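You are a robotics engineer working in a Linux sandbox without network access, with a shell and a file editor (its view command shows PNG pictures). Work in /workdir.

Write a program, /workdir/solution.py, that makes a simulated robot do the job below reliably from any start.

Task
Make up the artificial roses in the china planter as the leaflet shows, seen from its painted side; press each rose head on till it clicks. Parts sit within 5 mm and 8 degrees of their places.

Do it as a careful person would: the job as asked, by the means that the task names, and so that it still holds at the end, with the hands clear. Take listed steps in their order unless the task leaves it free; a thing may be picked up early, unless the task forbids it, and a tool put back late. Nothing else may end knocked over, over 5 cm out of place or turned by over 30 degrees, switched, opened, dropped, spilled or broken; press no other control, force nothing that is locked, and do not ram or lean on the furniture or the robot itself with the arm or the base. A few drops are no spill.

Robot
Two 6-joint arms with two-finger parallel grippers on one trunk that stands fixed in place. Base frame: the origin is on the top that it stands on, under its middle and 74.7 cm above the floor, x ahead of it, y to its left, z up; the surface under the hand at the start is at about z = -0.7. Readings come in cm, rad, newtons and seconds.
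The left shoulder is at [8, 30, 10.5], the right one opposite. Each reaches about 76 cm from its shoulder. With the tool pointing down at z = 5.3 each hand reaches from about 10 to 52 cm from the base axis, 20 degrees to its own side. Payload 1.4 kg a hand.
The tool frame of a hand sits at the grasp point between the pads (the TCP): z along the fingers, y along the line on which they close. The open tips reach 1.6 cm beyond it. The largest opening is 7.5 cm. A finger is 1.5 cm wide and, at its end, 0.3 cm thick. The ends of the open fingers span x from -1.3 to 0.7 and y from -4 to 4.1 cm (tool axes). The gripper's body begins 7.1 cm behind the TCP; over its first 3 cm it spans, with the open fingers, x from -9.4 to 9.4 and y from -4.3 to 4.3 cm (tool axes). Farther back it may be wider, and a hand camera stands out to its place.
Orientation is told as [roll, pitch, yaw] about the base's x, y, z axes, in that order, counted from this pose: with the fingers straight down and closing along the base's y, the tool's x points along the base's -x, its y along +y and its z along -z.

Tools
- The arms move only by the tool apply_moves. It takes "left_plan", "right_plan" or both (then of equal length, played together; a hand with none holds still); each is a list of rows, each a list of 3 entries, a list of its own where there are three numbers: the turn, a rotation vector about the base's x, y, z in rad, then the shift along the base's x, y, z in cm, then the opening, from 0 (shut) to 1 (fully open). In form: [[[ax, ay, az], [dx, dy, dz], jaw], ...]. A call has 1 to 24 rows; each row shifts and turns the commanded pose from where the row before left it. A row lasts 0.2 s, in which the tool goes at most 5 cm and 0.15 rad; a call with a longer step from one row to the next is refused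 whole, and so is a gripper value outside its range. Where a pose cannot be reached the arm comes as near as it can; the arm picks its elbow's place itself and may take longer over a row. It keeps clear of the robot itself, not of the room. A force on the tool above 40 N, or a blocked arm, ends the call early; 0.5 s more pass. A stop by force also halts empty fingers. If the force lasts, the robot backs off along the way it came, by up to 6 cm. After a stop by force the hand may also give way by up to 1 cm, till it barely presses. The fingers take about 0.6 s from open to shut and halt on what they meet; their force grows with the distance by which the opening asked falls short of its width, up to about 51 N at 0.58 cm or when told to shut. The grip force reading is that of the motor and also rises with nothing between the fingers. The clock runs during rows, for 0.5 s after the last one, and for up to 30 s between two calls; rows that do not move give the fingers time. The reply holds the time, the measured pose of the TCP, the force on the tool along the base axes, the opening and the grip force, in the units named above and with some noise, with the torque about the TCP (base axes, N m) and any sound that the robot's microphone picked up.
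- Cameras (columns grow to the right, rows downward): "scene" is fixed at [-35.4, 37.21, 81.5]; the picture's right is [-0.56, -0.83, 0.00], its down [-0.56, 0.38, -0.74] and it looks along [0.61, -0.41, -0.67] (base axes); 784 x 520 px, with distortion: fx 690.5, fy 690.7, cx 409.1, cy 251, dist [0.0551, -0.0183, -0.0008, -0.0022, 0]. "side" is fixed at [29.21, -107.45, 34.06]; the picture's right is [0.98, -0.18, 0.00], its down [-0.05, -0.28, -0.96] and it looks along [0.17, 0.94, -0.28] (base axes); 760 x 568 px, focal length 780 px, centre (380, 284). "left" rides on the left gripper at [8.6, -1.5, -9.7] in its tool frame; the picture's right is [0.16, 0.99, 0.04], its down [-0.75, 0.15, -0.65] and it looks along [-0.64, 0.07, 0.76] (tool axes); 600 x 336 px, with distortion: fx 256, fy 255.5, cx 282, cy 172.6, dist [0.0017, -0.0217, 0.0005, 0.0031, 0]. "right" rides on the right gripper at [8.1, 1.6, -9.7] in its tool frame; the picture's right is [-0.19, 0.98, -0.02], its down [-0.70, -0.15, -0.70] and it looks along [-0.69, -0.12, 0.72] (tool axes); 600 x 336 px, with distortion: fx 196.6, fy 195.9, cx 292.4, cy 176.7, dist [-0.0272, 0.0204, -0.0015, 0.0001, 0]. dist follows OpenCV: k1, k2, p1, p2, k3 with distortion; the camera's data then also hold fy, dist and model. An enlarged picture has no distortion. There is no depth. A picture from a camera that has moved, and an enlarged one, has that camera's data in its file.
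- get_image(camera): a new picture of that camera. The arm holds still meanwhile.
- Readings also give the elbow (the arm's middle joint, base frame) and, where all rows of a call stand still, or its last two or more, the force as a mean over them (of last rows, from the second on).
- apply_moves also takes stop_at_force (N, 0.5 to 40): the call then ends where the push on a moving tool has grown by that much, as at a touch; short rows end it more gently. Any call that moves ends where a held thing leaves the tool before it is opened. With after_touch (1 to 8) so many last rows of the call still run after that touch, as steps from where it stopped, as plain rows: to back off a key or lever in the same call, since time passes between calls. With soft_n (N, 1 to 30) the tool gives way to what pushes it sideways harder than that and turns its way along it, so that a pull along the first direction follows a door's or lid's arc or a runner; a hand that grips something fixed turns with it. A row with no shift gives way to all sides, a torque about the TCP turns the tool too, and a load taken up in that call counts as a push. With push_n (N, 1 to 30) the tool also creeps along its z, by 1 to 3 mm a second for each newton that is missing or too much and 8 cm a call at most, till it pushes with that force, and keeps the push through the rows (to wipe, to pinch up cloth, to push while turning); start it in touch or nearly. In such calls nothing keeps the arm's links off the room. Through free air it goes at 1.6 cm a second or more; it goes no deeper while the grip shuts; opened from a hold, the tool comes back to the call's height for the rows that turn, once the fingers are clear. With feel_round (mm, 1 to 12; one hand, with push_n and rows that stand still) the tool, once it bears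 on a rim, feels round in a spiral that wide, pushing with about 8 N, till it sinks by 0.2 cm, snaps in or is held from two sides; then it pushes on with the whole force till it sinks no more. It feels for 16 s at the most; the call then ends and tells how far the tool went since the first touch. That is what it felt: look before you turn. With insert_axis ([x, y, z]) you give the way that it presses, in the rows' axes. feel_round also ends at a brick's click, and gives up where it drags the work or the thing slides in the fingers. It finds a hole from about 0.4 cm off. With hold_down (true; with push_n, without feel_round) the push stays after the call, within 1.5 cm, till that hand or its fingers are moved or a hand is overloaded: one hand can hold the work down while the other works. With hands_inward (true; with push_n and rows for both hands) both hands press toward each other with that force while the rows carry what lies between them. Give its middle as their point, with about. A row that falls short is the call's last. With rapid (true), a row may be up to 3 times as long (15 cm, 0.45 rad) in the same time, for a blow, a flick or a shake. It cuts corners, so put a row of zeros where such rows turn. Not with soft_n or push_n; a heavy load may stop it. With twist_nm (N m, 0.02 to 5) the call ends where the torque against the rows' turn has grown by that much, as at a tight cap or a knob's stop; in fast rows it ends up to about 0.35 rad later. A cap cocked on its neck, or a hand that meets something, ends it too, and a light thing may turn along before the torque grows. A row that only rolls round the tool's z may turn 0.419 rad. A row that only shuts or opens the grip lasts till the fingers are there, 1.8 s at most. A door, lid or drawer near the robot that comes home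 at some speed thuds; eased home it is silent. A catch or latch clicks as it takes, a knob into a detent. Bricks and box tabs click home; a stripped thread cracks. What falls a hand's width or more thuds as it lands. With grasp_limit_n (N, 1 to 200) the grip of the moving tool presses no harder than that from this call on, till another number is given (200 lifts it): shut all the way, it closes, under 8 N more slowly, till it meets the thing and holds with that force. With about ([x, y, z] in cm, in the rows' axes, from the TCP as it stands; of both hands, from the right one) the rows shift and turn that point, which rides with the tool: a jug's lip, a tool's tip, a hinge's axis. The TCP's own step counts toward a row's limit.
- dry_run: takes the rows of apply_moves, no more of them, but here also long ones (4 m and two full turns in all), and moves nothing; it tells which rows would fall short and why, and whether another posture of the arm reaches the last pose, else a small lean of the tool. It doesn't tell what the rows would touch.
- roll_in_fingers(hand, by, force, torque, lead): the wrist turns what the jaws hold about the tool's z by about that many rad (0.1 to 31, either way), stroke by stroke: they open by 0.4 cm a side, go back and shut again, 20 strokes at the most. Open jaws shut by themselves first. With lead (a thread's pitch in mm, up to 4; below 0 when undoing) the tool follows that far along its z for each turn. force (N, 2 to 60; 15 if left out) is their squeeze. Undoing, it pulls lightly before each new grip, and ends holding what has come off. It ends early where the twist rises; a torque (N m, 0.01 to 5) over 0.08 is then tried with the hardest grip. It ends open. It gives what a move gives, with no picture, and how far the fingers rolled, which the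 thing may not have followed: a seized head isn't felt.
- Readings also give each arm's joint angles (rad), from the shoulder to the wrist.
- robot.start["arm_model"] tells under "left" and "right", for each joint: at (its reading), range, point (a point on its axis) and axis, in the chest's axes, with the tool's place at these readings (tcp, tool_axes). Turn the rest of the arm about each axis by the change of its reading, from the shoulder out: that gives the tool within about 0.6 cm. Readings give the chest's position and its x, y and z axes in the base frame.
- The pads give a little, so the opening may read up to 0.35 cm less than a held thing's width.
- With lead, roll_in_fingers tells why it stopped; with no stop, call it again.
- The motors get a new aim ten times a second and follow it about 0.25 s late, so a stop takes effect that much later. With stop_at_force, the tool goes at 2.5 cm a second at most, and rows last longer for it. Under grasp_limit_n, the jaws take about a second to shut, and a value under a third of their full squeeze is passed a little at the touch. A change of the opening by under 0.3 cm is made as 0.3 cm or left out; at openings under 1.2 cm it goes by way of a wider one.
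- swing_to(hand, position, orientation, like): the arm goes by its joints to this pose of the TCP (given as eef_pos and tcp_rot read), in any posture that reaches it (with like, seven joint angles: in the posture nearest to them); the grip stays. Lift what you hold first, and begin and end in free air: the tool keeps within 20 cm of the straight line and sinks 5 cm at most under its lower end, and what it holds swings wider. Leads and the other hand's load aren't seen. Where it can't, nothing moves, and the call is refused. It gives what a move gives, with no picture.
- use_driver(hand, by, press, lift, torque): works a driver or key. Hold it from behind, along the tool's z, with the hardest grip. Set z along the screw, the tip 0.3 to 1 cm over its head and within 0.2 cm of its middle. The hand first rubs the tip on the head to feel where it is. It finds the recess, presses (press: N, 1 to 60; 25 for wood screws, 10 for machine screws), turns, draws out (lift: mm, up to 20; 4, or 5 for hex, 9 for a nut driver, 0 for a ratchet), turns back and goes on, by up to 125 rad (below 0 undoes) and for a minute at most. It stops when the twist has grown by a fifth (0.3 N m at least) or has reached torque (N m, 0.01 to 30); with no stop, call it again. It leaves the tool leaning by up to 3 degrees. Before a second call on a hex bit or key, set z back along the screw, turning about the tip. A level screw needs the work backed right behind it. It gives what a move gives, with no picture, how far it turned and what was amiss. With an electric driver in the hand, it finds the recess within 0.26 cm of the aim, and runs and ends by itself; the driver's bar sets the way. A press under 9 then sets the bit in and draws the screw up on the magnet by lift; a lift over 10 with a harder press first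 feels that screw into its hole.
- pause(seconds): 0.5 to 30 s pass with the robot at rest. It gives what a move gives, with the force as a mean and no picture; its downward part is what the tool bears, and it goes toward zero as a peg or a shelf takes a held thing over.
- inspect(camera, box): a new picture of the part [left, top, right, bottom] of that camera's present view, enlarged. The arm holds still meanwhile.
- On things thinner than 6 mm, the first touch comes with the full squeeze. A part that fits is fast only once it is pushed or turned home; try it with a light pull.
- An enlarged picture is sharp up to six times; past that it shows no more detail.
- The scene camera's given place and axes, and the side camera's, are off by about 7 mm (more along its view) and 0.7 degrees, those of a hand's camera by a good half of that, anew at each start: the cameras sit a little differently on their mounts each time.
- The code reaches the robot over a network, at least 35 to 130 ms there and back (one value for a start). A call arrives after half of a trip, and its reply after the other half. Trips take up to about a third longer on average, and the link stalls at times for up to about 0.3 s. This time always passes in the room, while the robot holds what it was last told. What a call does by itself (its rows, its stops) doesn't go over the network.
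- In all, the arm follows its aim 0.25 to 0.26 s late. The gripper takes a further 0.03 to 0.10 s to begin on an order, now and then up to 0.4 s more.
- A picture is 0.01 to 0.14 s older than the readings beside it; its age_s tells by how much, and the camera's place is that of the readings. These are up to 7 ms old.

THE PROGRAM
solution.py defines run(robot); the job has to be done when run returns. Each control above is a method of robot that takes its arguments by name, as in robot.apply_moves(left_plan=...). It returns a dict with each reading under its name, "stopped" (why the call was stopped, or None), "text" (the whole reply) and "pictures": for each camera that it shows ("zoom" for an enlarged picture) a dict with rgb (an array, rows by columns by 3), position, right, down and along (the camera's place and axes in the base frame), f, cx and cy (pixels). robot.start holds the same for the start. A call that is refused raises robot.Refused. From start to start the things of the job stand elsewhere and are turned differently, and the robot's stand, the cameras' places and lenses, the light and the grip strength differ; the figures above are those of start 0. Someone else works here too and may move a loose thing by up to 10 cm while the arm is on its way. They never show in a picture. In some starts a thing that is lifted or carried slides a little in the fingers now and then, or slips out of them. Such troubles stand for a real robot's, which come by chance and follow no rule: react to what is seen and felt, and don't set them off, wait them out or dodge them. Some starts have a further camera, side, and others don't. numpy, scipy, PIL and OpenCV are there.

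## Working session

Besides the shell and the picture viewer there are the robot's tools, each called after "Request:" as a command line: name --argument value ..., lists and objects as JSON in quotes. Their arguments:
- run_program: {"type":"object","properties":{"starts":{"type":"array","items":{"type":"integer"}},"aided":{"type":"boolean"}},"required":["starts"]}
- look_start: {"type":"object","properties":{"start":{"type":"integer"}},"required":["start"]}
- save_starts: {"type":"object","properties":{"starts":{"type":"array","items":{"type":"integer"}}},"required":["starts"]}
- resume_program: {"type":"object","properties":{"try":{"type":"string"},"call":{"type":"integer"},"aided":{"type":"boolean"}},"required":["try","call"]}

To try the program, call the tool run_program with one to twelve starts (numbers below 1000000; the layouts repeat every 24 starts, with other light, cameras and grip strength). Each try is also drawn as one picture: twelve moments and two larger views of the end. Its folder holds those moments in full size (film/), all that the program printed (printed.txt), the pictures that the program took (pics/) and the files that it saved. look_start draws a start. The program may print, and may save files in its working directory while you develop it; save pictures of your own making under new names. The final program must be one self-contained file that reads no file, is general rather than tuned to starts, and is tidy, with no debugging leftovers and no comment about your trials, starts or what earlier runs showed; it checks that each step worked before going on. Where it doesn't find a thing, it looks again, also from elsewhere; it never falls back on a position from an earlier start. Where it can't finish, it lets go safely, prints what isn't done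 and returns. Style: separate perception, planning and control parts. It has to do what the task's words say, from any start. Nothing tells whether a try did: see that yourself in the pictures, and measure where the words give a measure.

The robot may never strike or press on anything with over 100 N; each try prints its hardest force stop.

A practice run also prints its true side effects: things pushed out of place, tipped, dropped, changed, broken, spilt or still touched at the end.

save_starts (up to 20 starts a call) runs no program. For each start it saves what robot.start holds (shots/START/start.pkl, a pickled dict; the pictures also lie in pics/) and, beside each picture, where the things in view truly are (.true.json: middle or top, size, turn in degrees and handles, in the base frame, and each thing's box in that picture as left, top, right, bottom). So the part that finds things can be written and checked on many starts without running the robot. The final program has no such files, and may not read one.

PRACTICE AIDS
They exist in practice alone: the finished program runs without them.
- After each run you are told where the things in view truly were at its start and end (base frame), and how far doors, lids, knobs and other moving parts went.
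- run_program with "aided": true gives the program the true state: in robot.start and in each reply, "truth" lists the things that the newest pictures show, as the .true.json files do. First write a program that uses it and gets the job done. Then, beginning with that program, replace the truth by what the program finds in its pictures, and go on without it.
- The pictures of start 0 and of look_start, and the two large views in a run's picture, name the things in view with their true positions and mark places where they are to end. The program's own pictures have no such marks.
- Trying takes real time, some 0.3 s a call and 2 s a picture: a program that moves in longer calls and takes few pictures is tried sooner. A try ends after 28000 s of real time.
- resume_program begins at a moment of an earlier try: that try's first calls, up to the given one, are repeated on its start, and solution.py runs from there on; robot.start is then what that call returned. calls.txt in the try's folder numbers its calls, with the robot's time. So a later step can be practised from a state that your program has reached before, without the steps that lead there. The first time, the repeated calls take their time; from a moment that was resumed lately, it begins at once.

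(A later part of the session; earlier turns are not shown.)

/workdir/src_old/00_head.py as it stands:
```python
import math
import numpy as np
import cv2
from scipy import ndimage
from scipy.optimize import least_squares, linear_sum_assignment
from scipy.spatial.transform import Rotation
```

```bash
cd /workdir && ls -la . src dev exp && wc -l src/*.py && cat src/00_head.py src/10_geom.py src/12_body.py src/15_kit.py
```

```text
.:
total 112
drwxr-xr-x 11 agent agent  4096 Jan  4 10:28 .
drwxr-xr-x 22 root  root   4096 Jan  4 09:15 ..
drwxr-xr-x  2 agent agent  4096 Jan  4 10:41 __pycache__
drwxr-xr-x  2 agent agent  4096 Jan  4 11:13 dev
drwxr-xr-x  2 agent agent  4096 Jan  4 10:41 exp
drwxr-xr-x  2 agent agent  4096 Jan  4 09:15 pics
drwxr-xr-x 55 agent agent  4096 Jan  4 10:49 runs
drwxr-xr-x 42 agent agent  4096 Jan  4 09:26 shots
-rw-r--r--  1 agent agent 63988 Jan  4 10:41 solution.py
drwxr-xr-x  2 agent agent  4096 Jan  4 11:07 src
drwxr-xr-x  2 agent agent  4096 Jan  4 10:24 src_old
drwxr-xr-x  3 agent agent  4096 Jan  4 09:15 start0

dev:
total 840
drwxr-xr-x  2 agent agent   4096 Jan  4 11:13 .
drwxr-xr-x 11 agent agent   4096 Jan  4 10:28 ..
-rw-r--r--  1 agent agent   1715 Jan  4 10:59 L.py
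-rw-r--r--  1 agent agent   1224 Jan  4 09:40 ana4.py
-rw-r--r--  1 agent agent   1038 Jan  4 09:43 ana4b.py
-rwxr-xr-x  1 agent agent    107 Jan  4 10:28 b.sh
-rw-r--r--  1 agent agent     97 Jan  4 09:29 build.py
-rw-r--r--  1 agent agent   1056 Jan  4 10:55 close.py
-rw-r--r--  1 agent agent    868 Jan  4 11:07 det.py
-rw-r--r--  1 agent agent    365 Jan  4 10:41 ed.py
-rw-r--r--  1 agent agent   1499 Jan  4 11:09 feas.py
-rw-r--r--  1 agent agent   2510 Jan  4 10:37 fit2.py
-rw-r--r--  1 agent agent   2649 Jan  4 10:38 fit3.py
-rw-r--r--  1 agent agent   3399 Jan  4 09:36 fiterr.py
-rw-r--r--  1 agent agent   1326 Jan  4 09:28 fitkin.py
-rw-r--r--  1 agent agent    738 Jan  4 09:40 fitkin2.py
-rw-r--r--  1 agent agent   1570 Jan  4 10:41 hook.py
-rw-r--r--  1 agent agent    567 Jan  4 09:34 lib.py
-rw-r--r--  1 agent agent   2502 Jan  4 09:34 match.py
-rw-r--r--  1 agent agent    893 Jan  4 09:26 mont.py
-rw-r--r--  1 agent agent   2026 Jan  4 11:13 perview.py
-rw-r--r--  1 agent agent 745798 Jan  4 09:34 ref.png
-rw-r--r--  1 agent agent   1400 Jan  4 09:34 ref.py
-rw-r--r--  1 agent agent    256 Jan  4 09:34 refpose.npy
-rw-r--r--  1 agent agent   1810 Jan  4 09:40 stiff.py
-rw-r--r--  1 agent agent    924 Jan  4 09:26 tab.py
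-rw-r--r--  1 agent agent    909 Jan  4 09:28 tab2.py
-rw-r--r--  1 agent agent   1314 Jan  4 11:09 world.py

exp:
total 76
drwxr-xr-x  2 agent agent 4096 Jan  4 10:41 .
drwxr-xr-x 11 agent agent 4096 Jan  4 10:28 ..
-rw-r--r--  1 agent agent 2621 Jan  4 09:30 base1.py
-rw-r--r--  1 agent agent 1375 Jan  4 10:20 base2.py
-rw-r--r--  1 agent agent  899 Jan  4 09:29 e1.py
-rw-r--r--  1 agent agent 1703 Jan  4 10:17 e10.py
-rw-r--r--  1 agent agent  765 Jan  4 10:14 e11.py
-rw-r--r--  1 agent agent 1484 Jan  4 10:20 e12.py
-rw-r--r--  1 agent agent 1581 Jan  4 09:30 e2.py
-rw-r--r--  1 agent agent 1459 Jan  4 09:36 e3.py
-rw-r--r--  1 agent agent 1496 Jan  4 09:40 e4.py
-rw-r--r--  1 agent agent 1266 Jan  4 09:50 e5.py
-rw-r--r--  1 agent agent  872 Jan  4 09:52 e6.py
-rw-r--r--  1 agent agent 1859 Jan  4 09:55 e7.py
-rw-r--r--  1 agent agent 1621 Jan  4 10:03 e8.py
-rw-r--r--  1 agent agent 1461 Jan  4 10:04 e9.py
-rw-r--r--  1 agent agent  398 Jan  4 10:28 s1.py
-rw-r--r--  1 agent agent 1359 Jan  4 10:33 s2.py
-rw-r--r--  1 agent agent 1451 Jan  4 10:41 s3.py

src:
total 124
drwxr-xr-x  2 agent agent  4096 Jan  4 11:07 .
drwxr-xr-x 11 agent agent  4096 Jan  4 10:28 ..
-rw-r--r--  1 agent agent   725 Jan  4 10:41 00_head.py
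-rw-r--r--  1 agent agent  6778 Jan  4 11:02 10_geom.py
-rw-r--r--  1 agent agent  3645 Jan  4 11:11 12_body.py
-rw-r--r--  1 agent agent  8052 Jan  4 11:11 15_kit.py
-rw-r--r--  1 agent agent  3543 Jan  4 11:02 20_view.py
-rw-r--r--  1 agent agent 10481 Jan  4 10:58 25_leaflet.py
-rw-r--r--  1 agent agent  3708 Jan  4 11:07 30_colour.py
-rw-r--r--  1 agent agent 13324 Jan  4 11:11 32_fit.py
-rw-r--r--  1 agent agent  7966 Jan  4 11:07 34_survey.py
-rw-r--r--  1 agent agent 11467 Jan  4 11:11 40_space.py
-rw-r--r--  1 agent agent 10970 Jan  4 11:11 45_grasp.py
-rw-r--r--  1 agent agent 10341 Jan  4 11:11 60_arm.py
-rw-r--r--  1 agent agent  9331 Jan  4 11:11 65_station.py
    21 src/00_head.py
   189 src/10_geom.py
    63 src/12_body.py
   164 src/15_kit.py
    74 src/20_view.py
   203 src/25_leaflet.py
    80 src/30_colour.py
   226 src/32_fit.py
   139 src/34_survey.py
   212 src/40_space.py
   205 src/45_grasp.py
   192 src/60_arm.py
   184 src/65_station.py
  1952 total
"""Makes up the rose planter kit: block, stems, leaves and rose heads, in the leaflet's order.

Both arms are calibrated on the leaflet, which also gives the order of the colours. The hand
cameras then survey the table. Each part is fitted by one hand while the other one watches.
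"""
import math

import cv2
import numpy as np
from scipy import ndimage
from scipy.optimize import least_squares, linear_sum_assignment
from scipy.sparse.csgraph import dijkstra
from scipy.spatial import ConvexHull
from scipy.spatial.distance import cdist
from scipy.spatial.transform import Rotation

RANDOM = np.random.default_rng(1)


class Trouble(Exception):
    """A step did not go as planned; the caller looks again and tries anew."""


# =============================================================================================
# Geometry and kinematics (cm, rad; a pose is a 4 x 4 matrix in the base frame)
# =============================================================================================

ALONG, ACROSS, UP = np.eye(3)
TOOL_DOWN = np.diag([-1.0, 1.0, -1.0])
SIDE = {"left": 1.0, "right": -1.0}
SHOULDER_OUT, UPPER_ARM, FOREARM, FOREARM_BEND = 2.0, 26.40, 25.224, 0.2412
WRIST_LINK, HAND_LENGTH, HAND_CRANK = 7.40, 16.65, 4.40
JOINT_LOW = np.array([-2.58, -1.535, 0.45, -1.535, -1.535, -2.059])
JOINT_HIGH = np.array([2.58, 2.059, 3.054, 1.535, 1.535, 2.059])
FULL_OPENING = 7.5


def unit(v):
    v = np.asarray(v, float)
    return v / np.maximum(np.linalg.norm(v, axis=-1, keepdims=True), 1e-12)


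def length(v):
    return np.sqrt(np.einsum("...i,...i", v, v))


def wrap(angle, period=2 * math.pi):
    return (angle + period / 2) % period - period / 2


def heading(angle):
    return np.stack([np.cos(angle), np.sin(angle), np.zeros(np.shape(angle))], -1)


def bearing(v):
    return np.arctan2(v[..., 1], v[..., 0])


def angle_between(a, b):
    return np.arccos(np.clip((unit(a) * unit(b)).sum(-1), -1, 1))


def grid(*axes):
    """Every combination of the given values, one to a row."""
    return np.stack(np.meshgrid(*axes, indexing="ij"), -1).reshape(-1, len(axes))


def rot_axis(axis, angle):
    i, j = (axis + 1) % 3, (axis + 2) % 3
    R = np.zeros(np.shape(angle) + (3, 3))
    R[..., axis, axis] = 1
    R[..., i, i] = R[..., j, j] = np.cos(angle)
    R[..., j, i] = np.sin(angle)
    R[..., i, j] = -R[..., j, i]
    return R


def rot_x(angle):
    return rot_axis(0, angle)


def rot_y(angle):
    return rot_axis(1, angle)


def rot_z(angle):
    return rot_axis(2, angle)


def rot_exp(vector):
    return Rotation.from_rotvec(np.array(vector, float)).as_matrix()


def rot_log(matrix):
    return Rotation.from_matrix(matrix).as_rotvec()


def rot_between(a, b):
    """The smallest rotation that turns direction a into direction b."""
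    return rot_exp(unit(np.cross(a, b) + [1e-9, 0, 0]) * angle_between(a, b)[..., None])


def pose(rotation=np.eye(3), position=(0, 0, 0)):
    T = np.zeros(np.broadcast_shapes(np.shape(rotation)[:-2], np.shape(position)[:-1]) + (4, 4))
    T[..., :3, :3], T[..., :3, 3], T[..., 3, 3] = rotation, position, 1
    return T


def small_pose(six):
    return pose(rot_exp(six[..., :3]), six[..., 3:6])


def inverse(T):
    R = np.swapaxes(T[..., :3, :3], -1, -2)
    return pose(R, -(R @ T[..., :3, 3:])[..., 0])


def apply(T, points):
    points = np.asarray(points, float)
    if points.ndim == 1:
        return T[..., :3, :3] @ points + T[..., :3, 3]
    return points @ np.swapaxes(T[..., :3, :3], -1, -2) + T[..., None, :3, 3]


def shifted(T, shift):
    return pose(T[..., :3, :3], T[..., :3, 3] + shift)


def turned(T, rotation, about):
    """The pose after a rotation about a point, both given in the base frame."""
    return pose(rotation, about - rotation @ about) @ T


def tool_rotation(azimuth, tilt):
    """Fingers leaning by tilt from straight down toward azimuth, closing on a level line."""
    return rot_z(azimuth) @ rot_y(-tilt) @ TOOL_DOWN


def wrist_centre(T):
    return apply(T, (-HAND_CRANK, 0, -HAND_LENGTH))


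class Chain:
    """An arm's links. Offsets are what its joint angles have more than the motors' readings."""

    def __init__(self, base, offsets=0.0):
        self.base, self.foot, self.offsets = base, base[:3, 3], offsets
        self.low, self.high = JOINT_LOW + offsets, JOINT_HIGH + offsets

    def links(self, q):
        """Poses after each of the six joints, and last that of the tool."""
        q = np.moveaxis(np.asarray(q, float), -1, 0)
        steps = (pose(rot_y(q[1]), (SHOULDER_OUT, 0, 0)), pose(rot_y(q[2] - FOREARM_BEND), (0, 0, UPPER_ARM)),
                 pose(rot_y(q[3] + FOREARM_BEND), (0, 0, FOREARM)), pose(rot_x(q[4]), (0, 0, WRIST_LINK)),
                 pose(rot_z(q[5])), pose(position=(HAND_CRANK, 0, HAND_LENGTH)))
        links = [self.base @ pose(rot_z(q[0]))]
        for step in steps:
            links.append(links[-1] @ step)
        return links

    def forward(self, q):
        return self.links(q)[-1]

    def solve(self, T):
        """Joint angles for tool poses, and the angle that is left to the nearest limit (below 0: out of reach)."""
        T = inverse(self.base) @ T
        wrist = wrist_centre(T)
        q1 = bearing(wrist)
        M = rot_z(-q1) @ T[..., :3, :3]
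        pitch = np.arctan2(M[..., 0, 2], M[..., 2, 2]) % (2 * math.pi)
        out = length(wrist[..., :2]) - SHOULDER_OUT - WRIST_LINK * np.sin(pitch)
        up = wrist[..., 2] - WRIST_LINK * np.cos(pitch)
        c = np.clip((out * out + up * up - UPPER_ARM ** 2 - FOREARM ** 2) / (2 * UPPER_ARM * FOREARM), -1, 1)
        bend = np.arccos(c)
        q2 = np.arctan2(out, up) - np.arctan2(FOREARM * np.sin(bend), UPPER_ARM + FOREARM * c)
        q3 = bend + FOREARM_BEND
        q = np.stack([q1, q2, q3, pitch - q2 - q3, -np.arcsin(np.clip(M[..., 1, 2], -1, 1)),
                      np.arctan2(M[..., 1, 0], M[..., 1, 1])], -1)
        room = np.minimum(q - self.low, self.high - q).min(-1)
        return q, np.minimum(room, (length(wrist[..., :2]) - 6) / 30)

    def is_usual(self, q, room):
        """Whether postures are those that the arm takes by itself for their poses, with room to its limits."""
        solved, left = self.solve(self.forward(q))
        return (np.abs(solved - q).max(-1) < 1e-3) & (left > room)


MOTORS = {hand: Chain(pose(position=(6.0, 30.0 * side, 10.5))) for hand, side in SIDE.items()}
JOINT_AXIS = (2, 1, 1, 1, 0, 2)
LINK_MASSES = ((1, (0, 0, 13), 1.3), (2, (-1, 0, 13), 1.0), (3, (0, 0, 4), 0.45),
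               (4, (0, 0, 3), 0.4), (5, (1, 0, 9), 0.6))          # link, centre, kg
JOINT_FLEX = np.array([0, 0.75, 1.0, 4.2, 8.5, 0]) / 1000         # rad per N m
JOINT_SAG = np.array([0, 1.0, 0, 0.7, 1.0, 2.0]) / 1000           # play taken up by weight
JOINT_PLAY = np.array([1.9, 0.4, 0.01, 0.3, 0.8, 0.6]) / 1000     # play taken up by motion


def jacobian(links, point):
    """Rows: the point's shift, then the turn, for each joint's unit step."""
    axes = np.array([links[j][:3, JOINT_AXIS[j]] for j in range(6)])
    arms = point - np.array([links[j][:3, 3] for j in range(6)])
    return np.vstack([np.cross(axes, arms).T, axes.T])


def sag(q):
    """How far the links hang off the motors' angles under their own weight."""
    links = MOTORS["left"].links(q)
    torque = np.zeros(6)
    for link, centre, mass in LINK_MASSES:
        torque[:link + 1] -= 0.0981 * mass * jacobian(links, apply(links[link], centre))[2, :link + 1]
    return JOINT_FLEX * torque + JOINT_SAG * np.tanh(torque / 0.03)


# ---- The robot's shape: balls (x, y, z, radius) on its links, and the fingers as wedges ----

UPPER_ARM_BALLS = np.linspace([0, 0, 0, 4.8], [0, 0, 26.4, 4.8], 6)
FOREARM_BALLS = np.linspace([-5.8, 0, 1.4, 4.8], [0, 0, 25.2, 4.5], 6)
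WRIST_BALLS = np.array([[-7, 0, 7.4, 5.2], [0, 0, 3.5, 4.0]])
PALM_BALLS = np.vstack([np.linspace([-4.4, 0, -17, 3.8], [-4.4, 0, -10, 3.8], 3), [[-8.3, 0, -9.8, 2.1]],
                        grid([-8, -4.4, -0.8], [-2.9, 0, 2.9], [-6.9], [2.2])])
FINGER_BALLS = np.array([[0.4, 0.1, 1.3, 0.32], [-0.4, 0.1, 1.3, 0.32], [0.3, 0.2, 0.4, 0.42],
                         [-1.2, 0.2, 0.4, 0.42], [0.1, 0.4, -0.9, 0.6], [-1.2, 0.4, -0.9, 0.6],
                         [-2.4, 0.4, -0.9, 0.6], [-0.1, 0.7, -2.4, 0.85], [-2, 0.7, -2.4, 0.85],
                         [-3.8, 0.7, -2.4, 0.85], [-0.5, 1.3, -4.2, 1.4], [-3, 1.3, -4.2, 1.4],
                         [-5.6, 1.3, -4.4, 1.4], [-1, 1.5, -6, 1.7], [-4.4, 1.5, -6, 1.7], [-8, 1.5, -6, 1.7]])
FINGER_SIDES = [[0, -1, 0, 0.1], [1, 0, 0, 0.85], [-1, 0, 1, 2.4]]         # inside: n . p <= d
FINGER_WEDGES = np.array([FINGER_SIDES + [[0, 0, 1, 1.75], [0, 0, -1, 1.6], [0, 1, 0.19, 0.7]],
                          FINGER_SIDES + [[0, 0, 1, -1.6], [0, 0, -1, 7.0], [0, 1, 0.46, 0.3]]])
MAST = ((5.0, 6.0), (3.9, 9.5), (2.5, 99.0))                                # radius, top
STAND_BALLS = np.vstack([np.linspace([0, 0, 10, 2.5], [0, 0, 70, 2.5], 16), [[0, 0, 3, 6.5]],
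                         grid([6], [-30, 30], [3, 8], [5]), grid([6], [-37, -23, 23, 37], [0], [4.5])])


def arm_balls(links, opening, mount):
    """Centres and radii of the balls that cover an arm; those of the two fingers come last."""
    camera = np.r_[apply(mount, (0, 0, -1.1)), 2.0]
    stalk = np.linspace([0, 0.5 * camera[1], -12.3, 1.2], camera - [1.8, 0, 0.4, 0.8], 4)
    finger = FINGER_BALLS + [0, opening / 2, 0, 0]
    groups = ((1, UPPER_ARM_BALLS), (2, FOREARM_BALLS), (3, WRIST_BALLS),
              (6, np.vstack([PALM_BALLS, camera, stalk, finger, finger * [1, -1, 1, 1]])))
    return (np.concatenate([apply(links[link], balls[:, :3]) for link, balls in groups], -2),
            np.concatenate([balls[:, 3] for _, balls in groups]))


def finger_wedges(tool, opening):
    """Bounding planes of both fingers, in the frame in which the tool's pose is given."""
    wedges = []
    for side in (1, -1):
        normals = (FINGER_WEDGES[..., :3] * [1, side, 1]) @ tool[:3, :3].T
        reach = FINGER_WEDGES[..., 3] + normals @ apply(tool, (0, side * opening / 2, 0))
        wedges.extend(np.concatenate([normals, reach[..., None]], -1))
    return wedges


def solid_wedge(solid, margin=0.0):
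    place, half, _ = solid
    normals = np.vstack([place[:3, :3].T, -place[:3, :3].T])
    return np.c_[normals, np.tile(half, 2) + margin + normals @ place[:3, 3]]


def first_hit(eye, rays, balls=None, wedges=()):
    """How far each unit ray from the eye gets before it meets a ball or a wedge."""
    reach = np.full(len(rays), np.inf)
    if balls is not None and len(balls):
        along = rays @ (balls[:, :3] - eye).T
        inside = balls[:, 3] ** 2 - length(balls[:, :3] - eye) ** 2 + along ** 2
        entry = along - np.sqrt(np.maximum(inside, 0))
        reach = np.where((inside > 0) & (entry > 1.5), entry, np.inf).min(1)
    for planes in wedges:
        rate = rays @ planes[:, :3].T + 1e-12
        crossing = (planes[:, 3] - planes[:, :3] @ eye) / rate
        entry, leave = np.where(rate < 0, crossing, 0).max(1), np.where(rate > 0, crossing, np.inf).min(1)
        reach = np.where(entry < leave, np.minimum(reach, entry), reach)
    return reach


# ---- The kit at its nominal size. A part's origin is the middle of its foot; x is its long way ----

PLANTER, PLANTER_WALL, PLANTER_FLOOR = np.array([26.5, 6.5, 5.7]), 0.55, 1.0
BLOCK, HOLE_RADIUS, HOLES = np.array([25.1, 5.1, 6.1]), 0.435, 4.95 * np.arange(-2, 3)
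STEM_HEIGHT = {"short stem": 11.65, "medium stem": 15.0, "long stem": 18.4}
STEM_ROW = ("short stem", "medium stem", "long stem", "medium stem", "short stem")
STEM_RADIUS, TIP_RADIUS, COLLAR_DEPTH = 0.33, 0.25, 5.3
HUB_RADIUS, HUB_HEIGHT, BORE_RADIUS = 0.635, 1.6, 0.305
BLADE = np.array([[0.65, 0.1, 0.6], [1.5, 0.61, 0.8], [2.5, 1.18, 1.16], [3.4, 1.42, 1.37], [4.2, 1.2, 1.44],
                  [5.0, 0.62, 1.43], [5.55, 0.03, 1.4]])
CALYX_RADIUS, CALYX_HEIGHT, SOCKET_DEPTH = 0.6, 1.1, 1.0
PETALS = ((1.3, 1.1), (2.35, 2.0), (2.0, 2.9), (1.15, 3.5))
ROSE_COLOURS = ("red", "pink", "yellow", "blue", "white")
RACK, RACK_FLOOR, RACK_HOLES = np.array([21.5, 3.6, 3.8]), 0.6, 4.16 * np.arange(-2, 3)


def ring(radius, z, count, x=0.0):
    return radius * heading(np.linspace(0, 2 * math.pi, count + 1)) + [x, 0, z]


def revolved(*profile):
    return np.vstack([ring(radius, z, 10) for radius, z in profile])


def rectangle(size, z):
    return np.array([[1, 1, 0], [-1, 1, 0], [-1, -1, 0], [1, -1, 0], [1, 1, 0]]) * size / 2 + [0, 0, z]


def box_lines(size):
    foot, top = rectangle(size, 0), rectangle(size, size[2])
    return [foot, top, *np.stack([foot, top], 1)[:4]]


class Shape:
    """What a kind of part looks like, and the room that it takes.

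    pieces are convex bodies (colour, corners), lines its sharp edges, rods (radius, from z, to z) its
    cylinders, whose outline depends on the view, and bulk (z, half sizes, radius) a rounded box round it.
    """

    def __init__(self, pieces, lines, rods, bulk, spacing):
        self.pieces, self.bulk, self.spacing, self.wedges, self.clouds = pieces, bulk, spacing, [], {}
        self.corners = np.vstack([corners for _, corners in pieces])
        for colour, corners in pieces:
            hull = ConvexHull(corners)
            self.wedges.append(np.unique(hull.equations.round(5), axis=0) * [1, 1, 1, -1])
            faces = corners[hull.simplices]
            areas = np.cumsum(length(np.cross(faces[:, 1] - faces[:, 0], faces[:, 2] - faces[:, 0])))
            faces = faces[np.searchsorted(areas, np.linspace(0, areas[-1], int(np.clip(2 * areas[-1], 20, 90))))]
            cloud = np.einsum("ij,ijk->ik", RANDOM.dirichlet(np.ones(3), len(faces)), faces)
            self.clouds[colour] = np.vstack([self.clouds.get(colour, np.zeros((0, 3))), cloud])
        points, tangents = [], []
        for line in lines:
            for a, b in zip(line, line[1:]):
                count = max(1, round(length(b - a) / spacing))
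                points.extend(a + (b - a) * (np.arange(count)[:, None] + 0.5) / count)
                tangents.extend([unit(b - a)] * count)
        self.points, self.tangents = np.array(points), np.array(tangents)
        self.rods = np.array([(radius, z) for radius, low, high in rods
                              for z in np.linspace(low, high, 4 + int((high - low) / spacing))]).reshape(-1, 2)

    def edges(self, eye):
        """Points on the edges that an eye may see, and the edges' directions."""
        facing = unit(eye * [1, 1, 0]) * np.minimum(self.rods[:, :1] / max(length(eye[:2]), 1e-6), 1)
        beside = np.cross(UP, unit(eye * [1, 1, 0])) * np.sqrt(1 - length(facing) ** 2 + 1e-9)[:, None]
        flanks = [self.rods[:, :1] * (facing + side * beside) + self.rods[:, 1:] * UP for side in (1, -1)]
        return np.vstack([self.points, *flanks]), np.vstack([self.tangents, np.tile(UP, (2 * len(self.rods), 1))])


def planter_shape():
    outer, inner = rectangle(PLANTER - 0.1, 0), rectangle(PLANTER - 2 * PLANTER_WALL, 0)
    walls = [np.vstack([outer[k:k + 2], inner[k:k + 2]]) for k in range(4)]
    pieces = [("china", np.vstack([base, base + UP * height]))
              for base, height in zip(walls + [outer], [PLANTER[2] - 0.1] * 4 + [PLANTER_FLOOR])]
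    return Shape(pieces, box_lines(PLANTER - [0.1, 0.1, 0.05]), [], (PLANTER[2] / 2, PLANTER / 2, 0.0), 0.9)


def block_shape():
    lines = box_lines(BLOCK) + [ring(HOLE_RADIUS, BLOCK[2], 16, x) for x in HOLES]
    return Shape([("green", np.vstack(lines[:2]))], lines, [], (BLOCK[2] / 2, BLOCK / 2, 0.0), 0.9)


def stem_shape(height):
    neck = height - (COLLAR_DEPTH if height > 13 else 2.5)
    pieces = [("green", revolved((STEM_RADIUS, 0.1), (STEM_RADIUS, neck - 0.4))),
              ("green", revolved((TIP_RADIUS, neck - 0.4), (TIP_RADIUS, height - 0.1)))]
    lines = [ring(0.21, 0, 10), ring(0.18, height, 10)]
    if height > 13:
        pieces.append(("green", revolved((STEM_RADIUS, neck - 0.55), (0.53, neck - 0.2), (0.53, neck))))
        lines.append(ring(0.53, neck, 12))
    rods = [(STEM_RADIUS, 0.3, neck - 0.7), (TIP_RADIUS, neck + 0.2, height - 0.2)]
    return Shape(pieces, lines, rods, (height / 2, (0, 0, height / 2 - 0.4), 0.4), 0.25)


def leaf_shape():
    blade = np.vstack([BLADE, BLADE[::-1] * [1, -1, 1]])
    blades = [blade, blade * [-1, -1, 1]]
    pieces = [("green", revolved((HUB_RADIUS, 0), (HUB_RADIUS, HUB_HEIGHT)))]
    pieces += [("green", np.vstack([outline, outline - 0.06 * UP])) for outline in blades]
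    lines = [ring(HUB_RADIUS, 0, 16), ring(HUB_RADIUS, HUB_HEIGHT, 16), ring(BORE_RADIUS, HUB_HEIGHT, 14), *blades]
    return Shape(pieces, lines, [(HUB_RADIUS, 0.1, 0.8), (HUB_RADIUS, 0.9, 1.5)], (1.0, (4.5, 0.45, 0), 1.0), 0.6)


def rose_shape(colour):
    pieces = [("green", revolved((CALYX_RADIUS, 0), (CALYX_RADIUS, CALYX_HEIGHT))), (colour, revolved(*PETALS))]
    return Shape(pieces, [ring(CALYX_RADIUS, 0, 20)], [(CALYX_RADIUS, 0.08, 0.8)], (1.75, (0.45, 0.45, 0), 1.75), 0.2)


SHAPES = {"planter": planter_shape(), "block": block_shape(), "leaf": leaf_shape(),
          **{name: stem_shape(height) for name, height in STEM_HEIGHT.items()},
          **{colour + " rose": rose_shape(colour) for colour in ROSE_COLOURS}}
REST_POSES = {"planter": [np.eye(3)], "block": [np.eye(3)], "stem": [np.eye(3), rot_y(1.55), rot_y(-1.55)],
              "leaf": rot_x(np.array([0, 1.08, -1.08])),
              "rose": [np.eye(3), *rot_exp(0.8 * heading(np.arange(6) * math.pi / 3))]}
KIT = ("planter", "block", *STEM_ROW, "leaf", "leaf", "leaf", *[colour + " rose" for colour in ROSE_COLOURS])


class Part:
    """One thing of the kit, and where it is believed to be."""

    def __init__(self, name, place, scale=1.0):
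        self.name, self.kind, self.shape = name, name.split()[-1], SHAPES[name]
        self.pose, self.scale = place, scale

    def at(self, points):
        return apply(self.pose, self.scale * np.asarray(points, float))

    @property
    def axis(self):
        return self.pose[:3, 2]

    @property
    def foot(self):
        return self.pose[:3, 3]

    @property
    def middle(self):
        return self.at(UP * self.shape.bulk[0])

    @property
    def top(self):
        return self.at(UP * 2 * self.shape.bulk[0])

    def extent(self):
        """A few points that span the part."""
        z, half, radius = self.shape.bulk
        return self.at(np.unique(grid(*[(-1, 1)] * 3) * (np.array(half) + 0.4 * radius * (radius > 1)), axis=0) + UP * z)

    def solid(self):
        _, half, radius = self.shape.bulk
        return pose(self.pose[:3, :3], self.middle), self.scale * np.array(half), self.scale * radius

    def balls(self):
        """Balls that cover the part, in its own frame."""
        z, half, radius = self.shape.bulk
        inset = min(min(half), 1.0)
        centres = grid(*[np.linspace(inset - h, h - inset, 1 + int(1.5 * (h - inset) + 0.4)) for h in half])
        return self.scale * np.c_[centres + UP * z, np.full(len(centres), radius + inset)]

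    def wedges(self):
        normals = [planes[:, :3] @ self.pose[:3, :3].T for planes in self.shape.wedges]
        return [np.c_[n, self.scale * planes[:, 3] + n @ self.foot] for n, planes in zip(normals, self.shape.wedges)]
```

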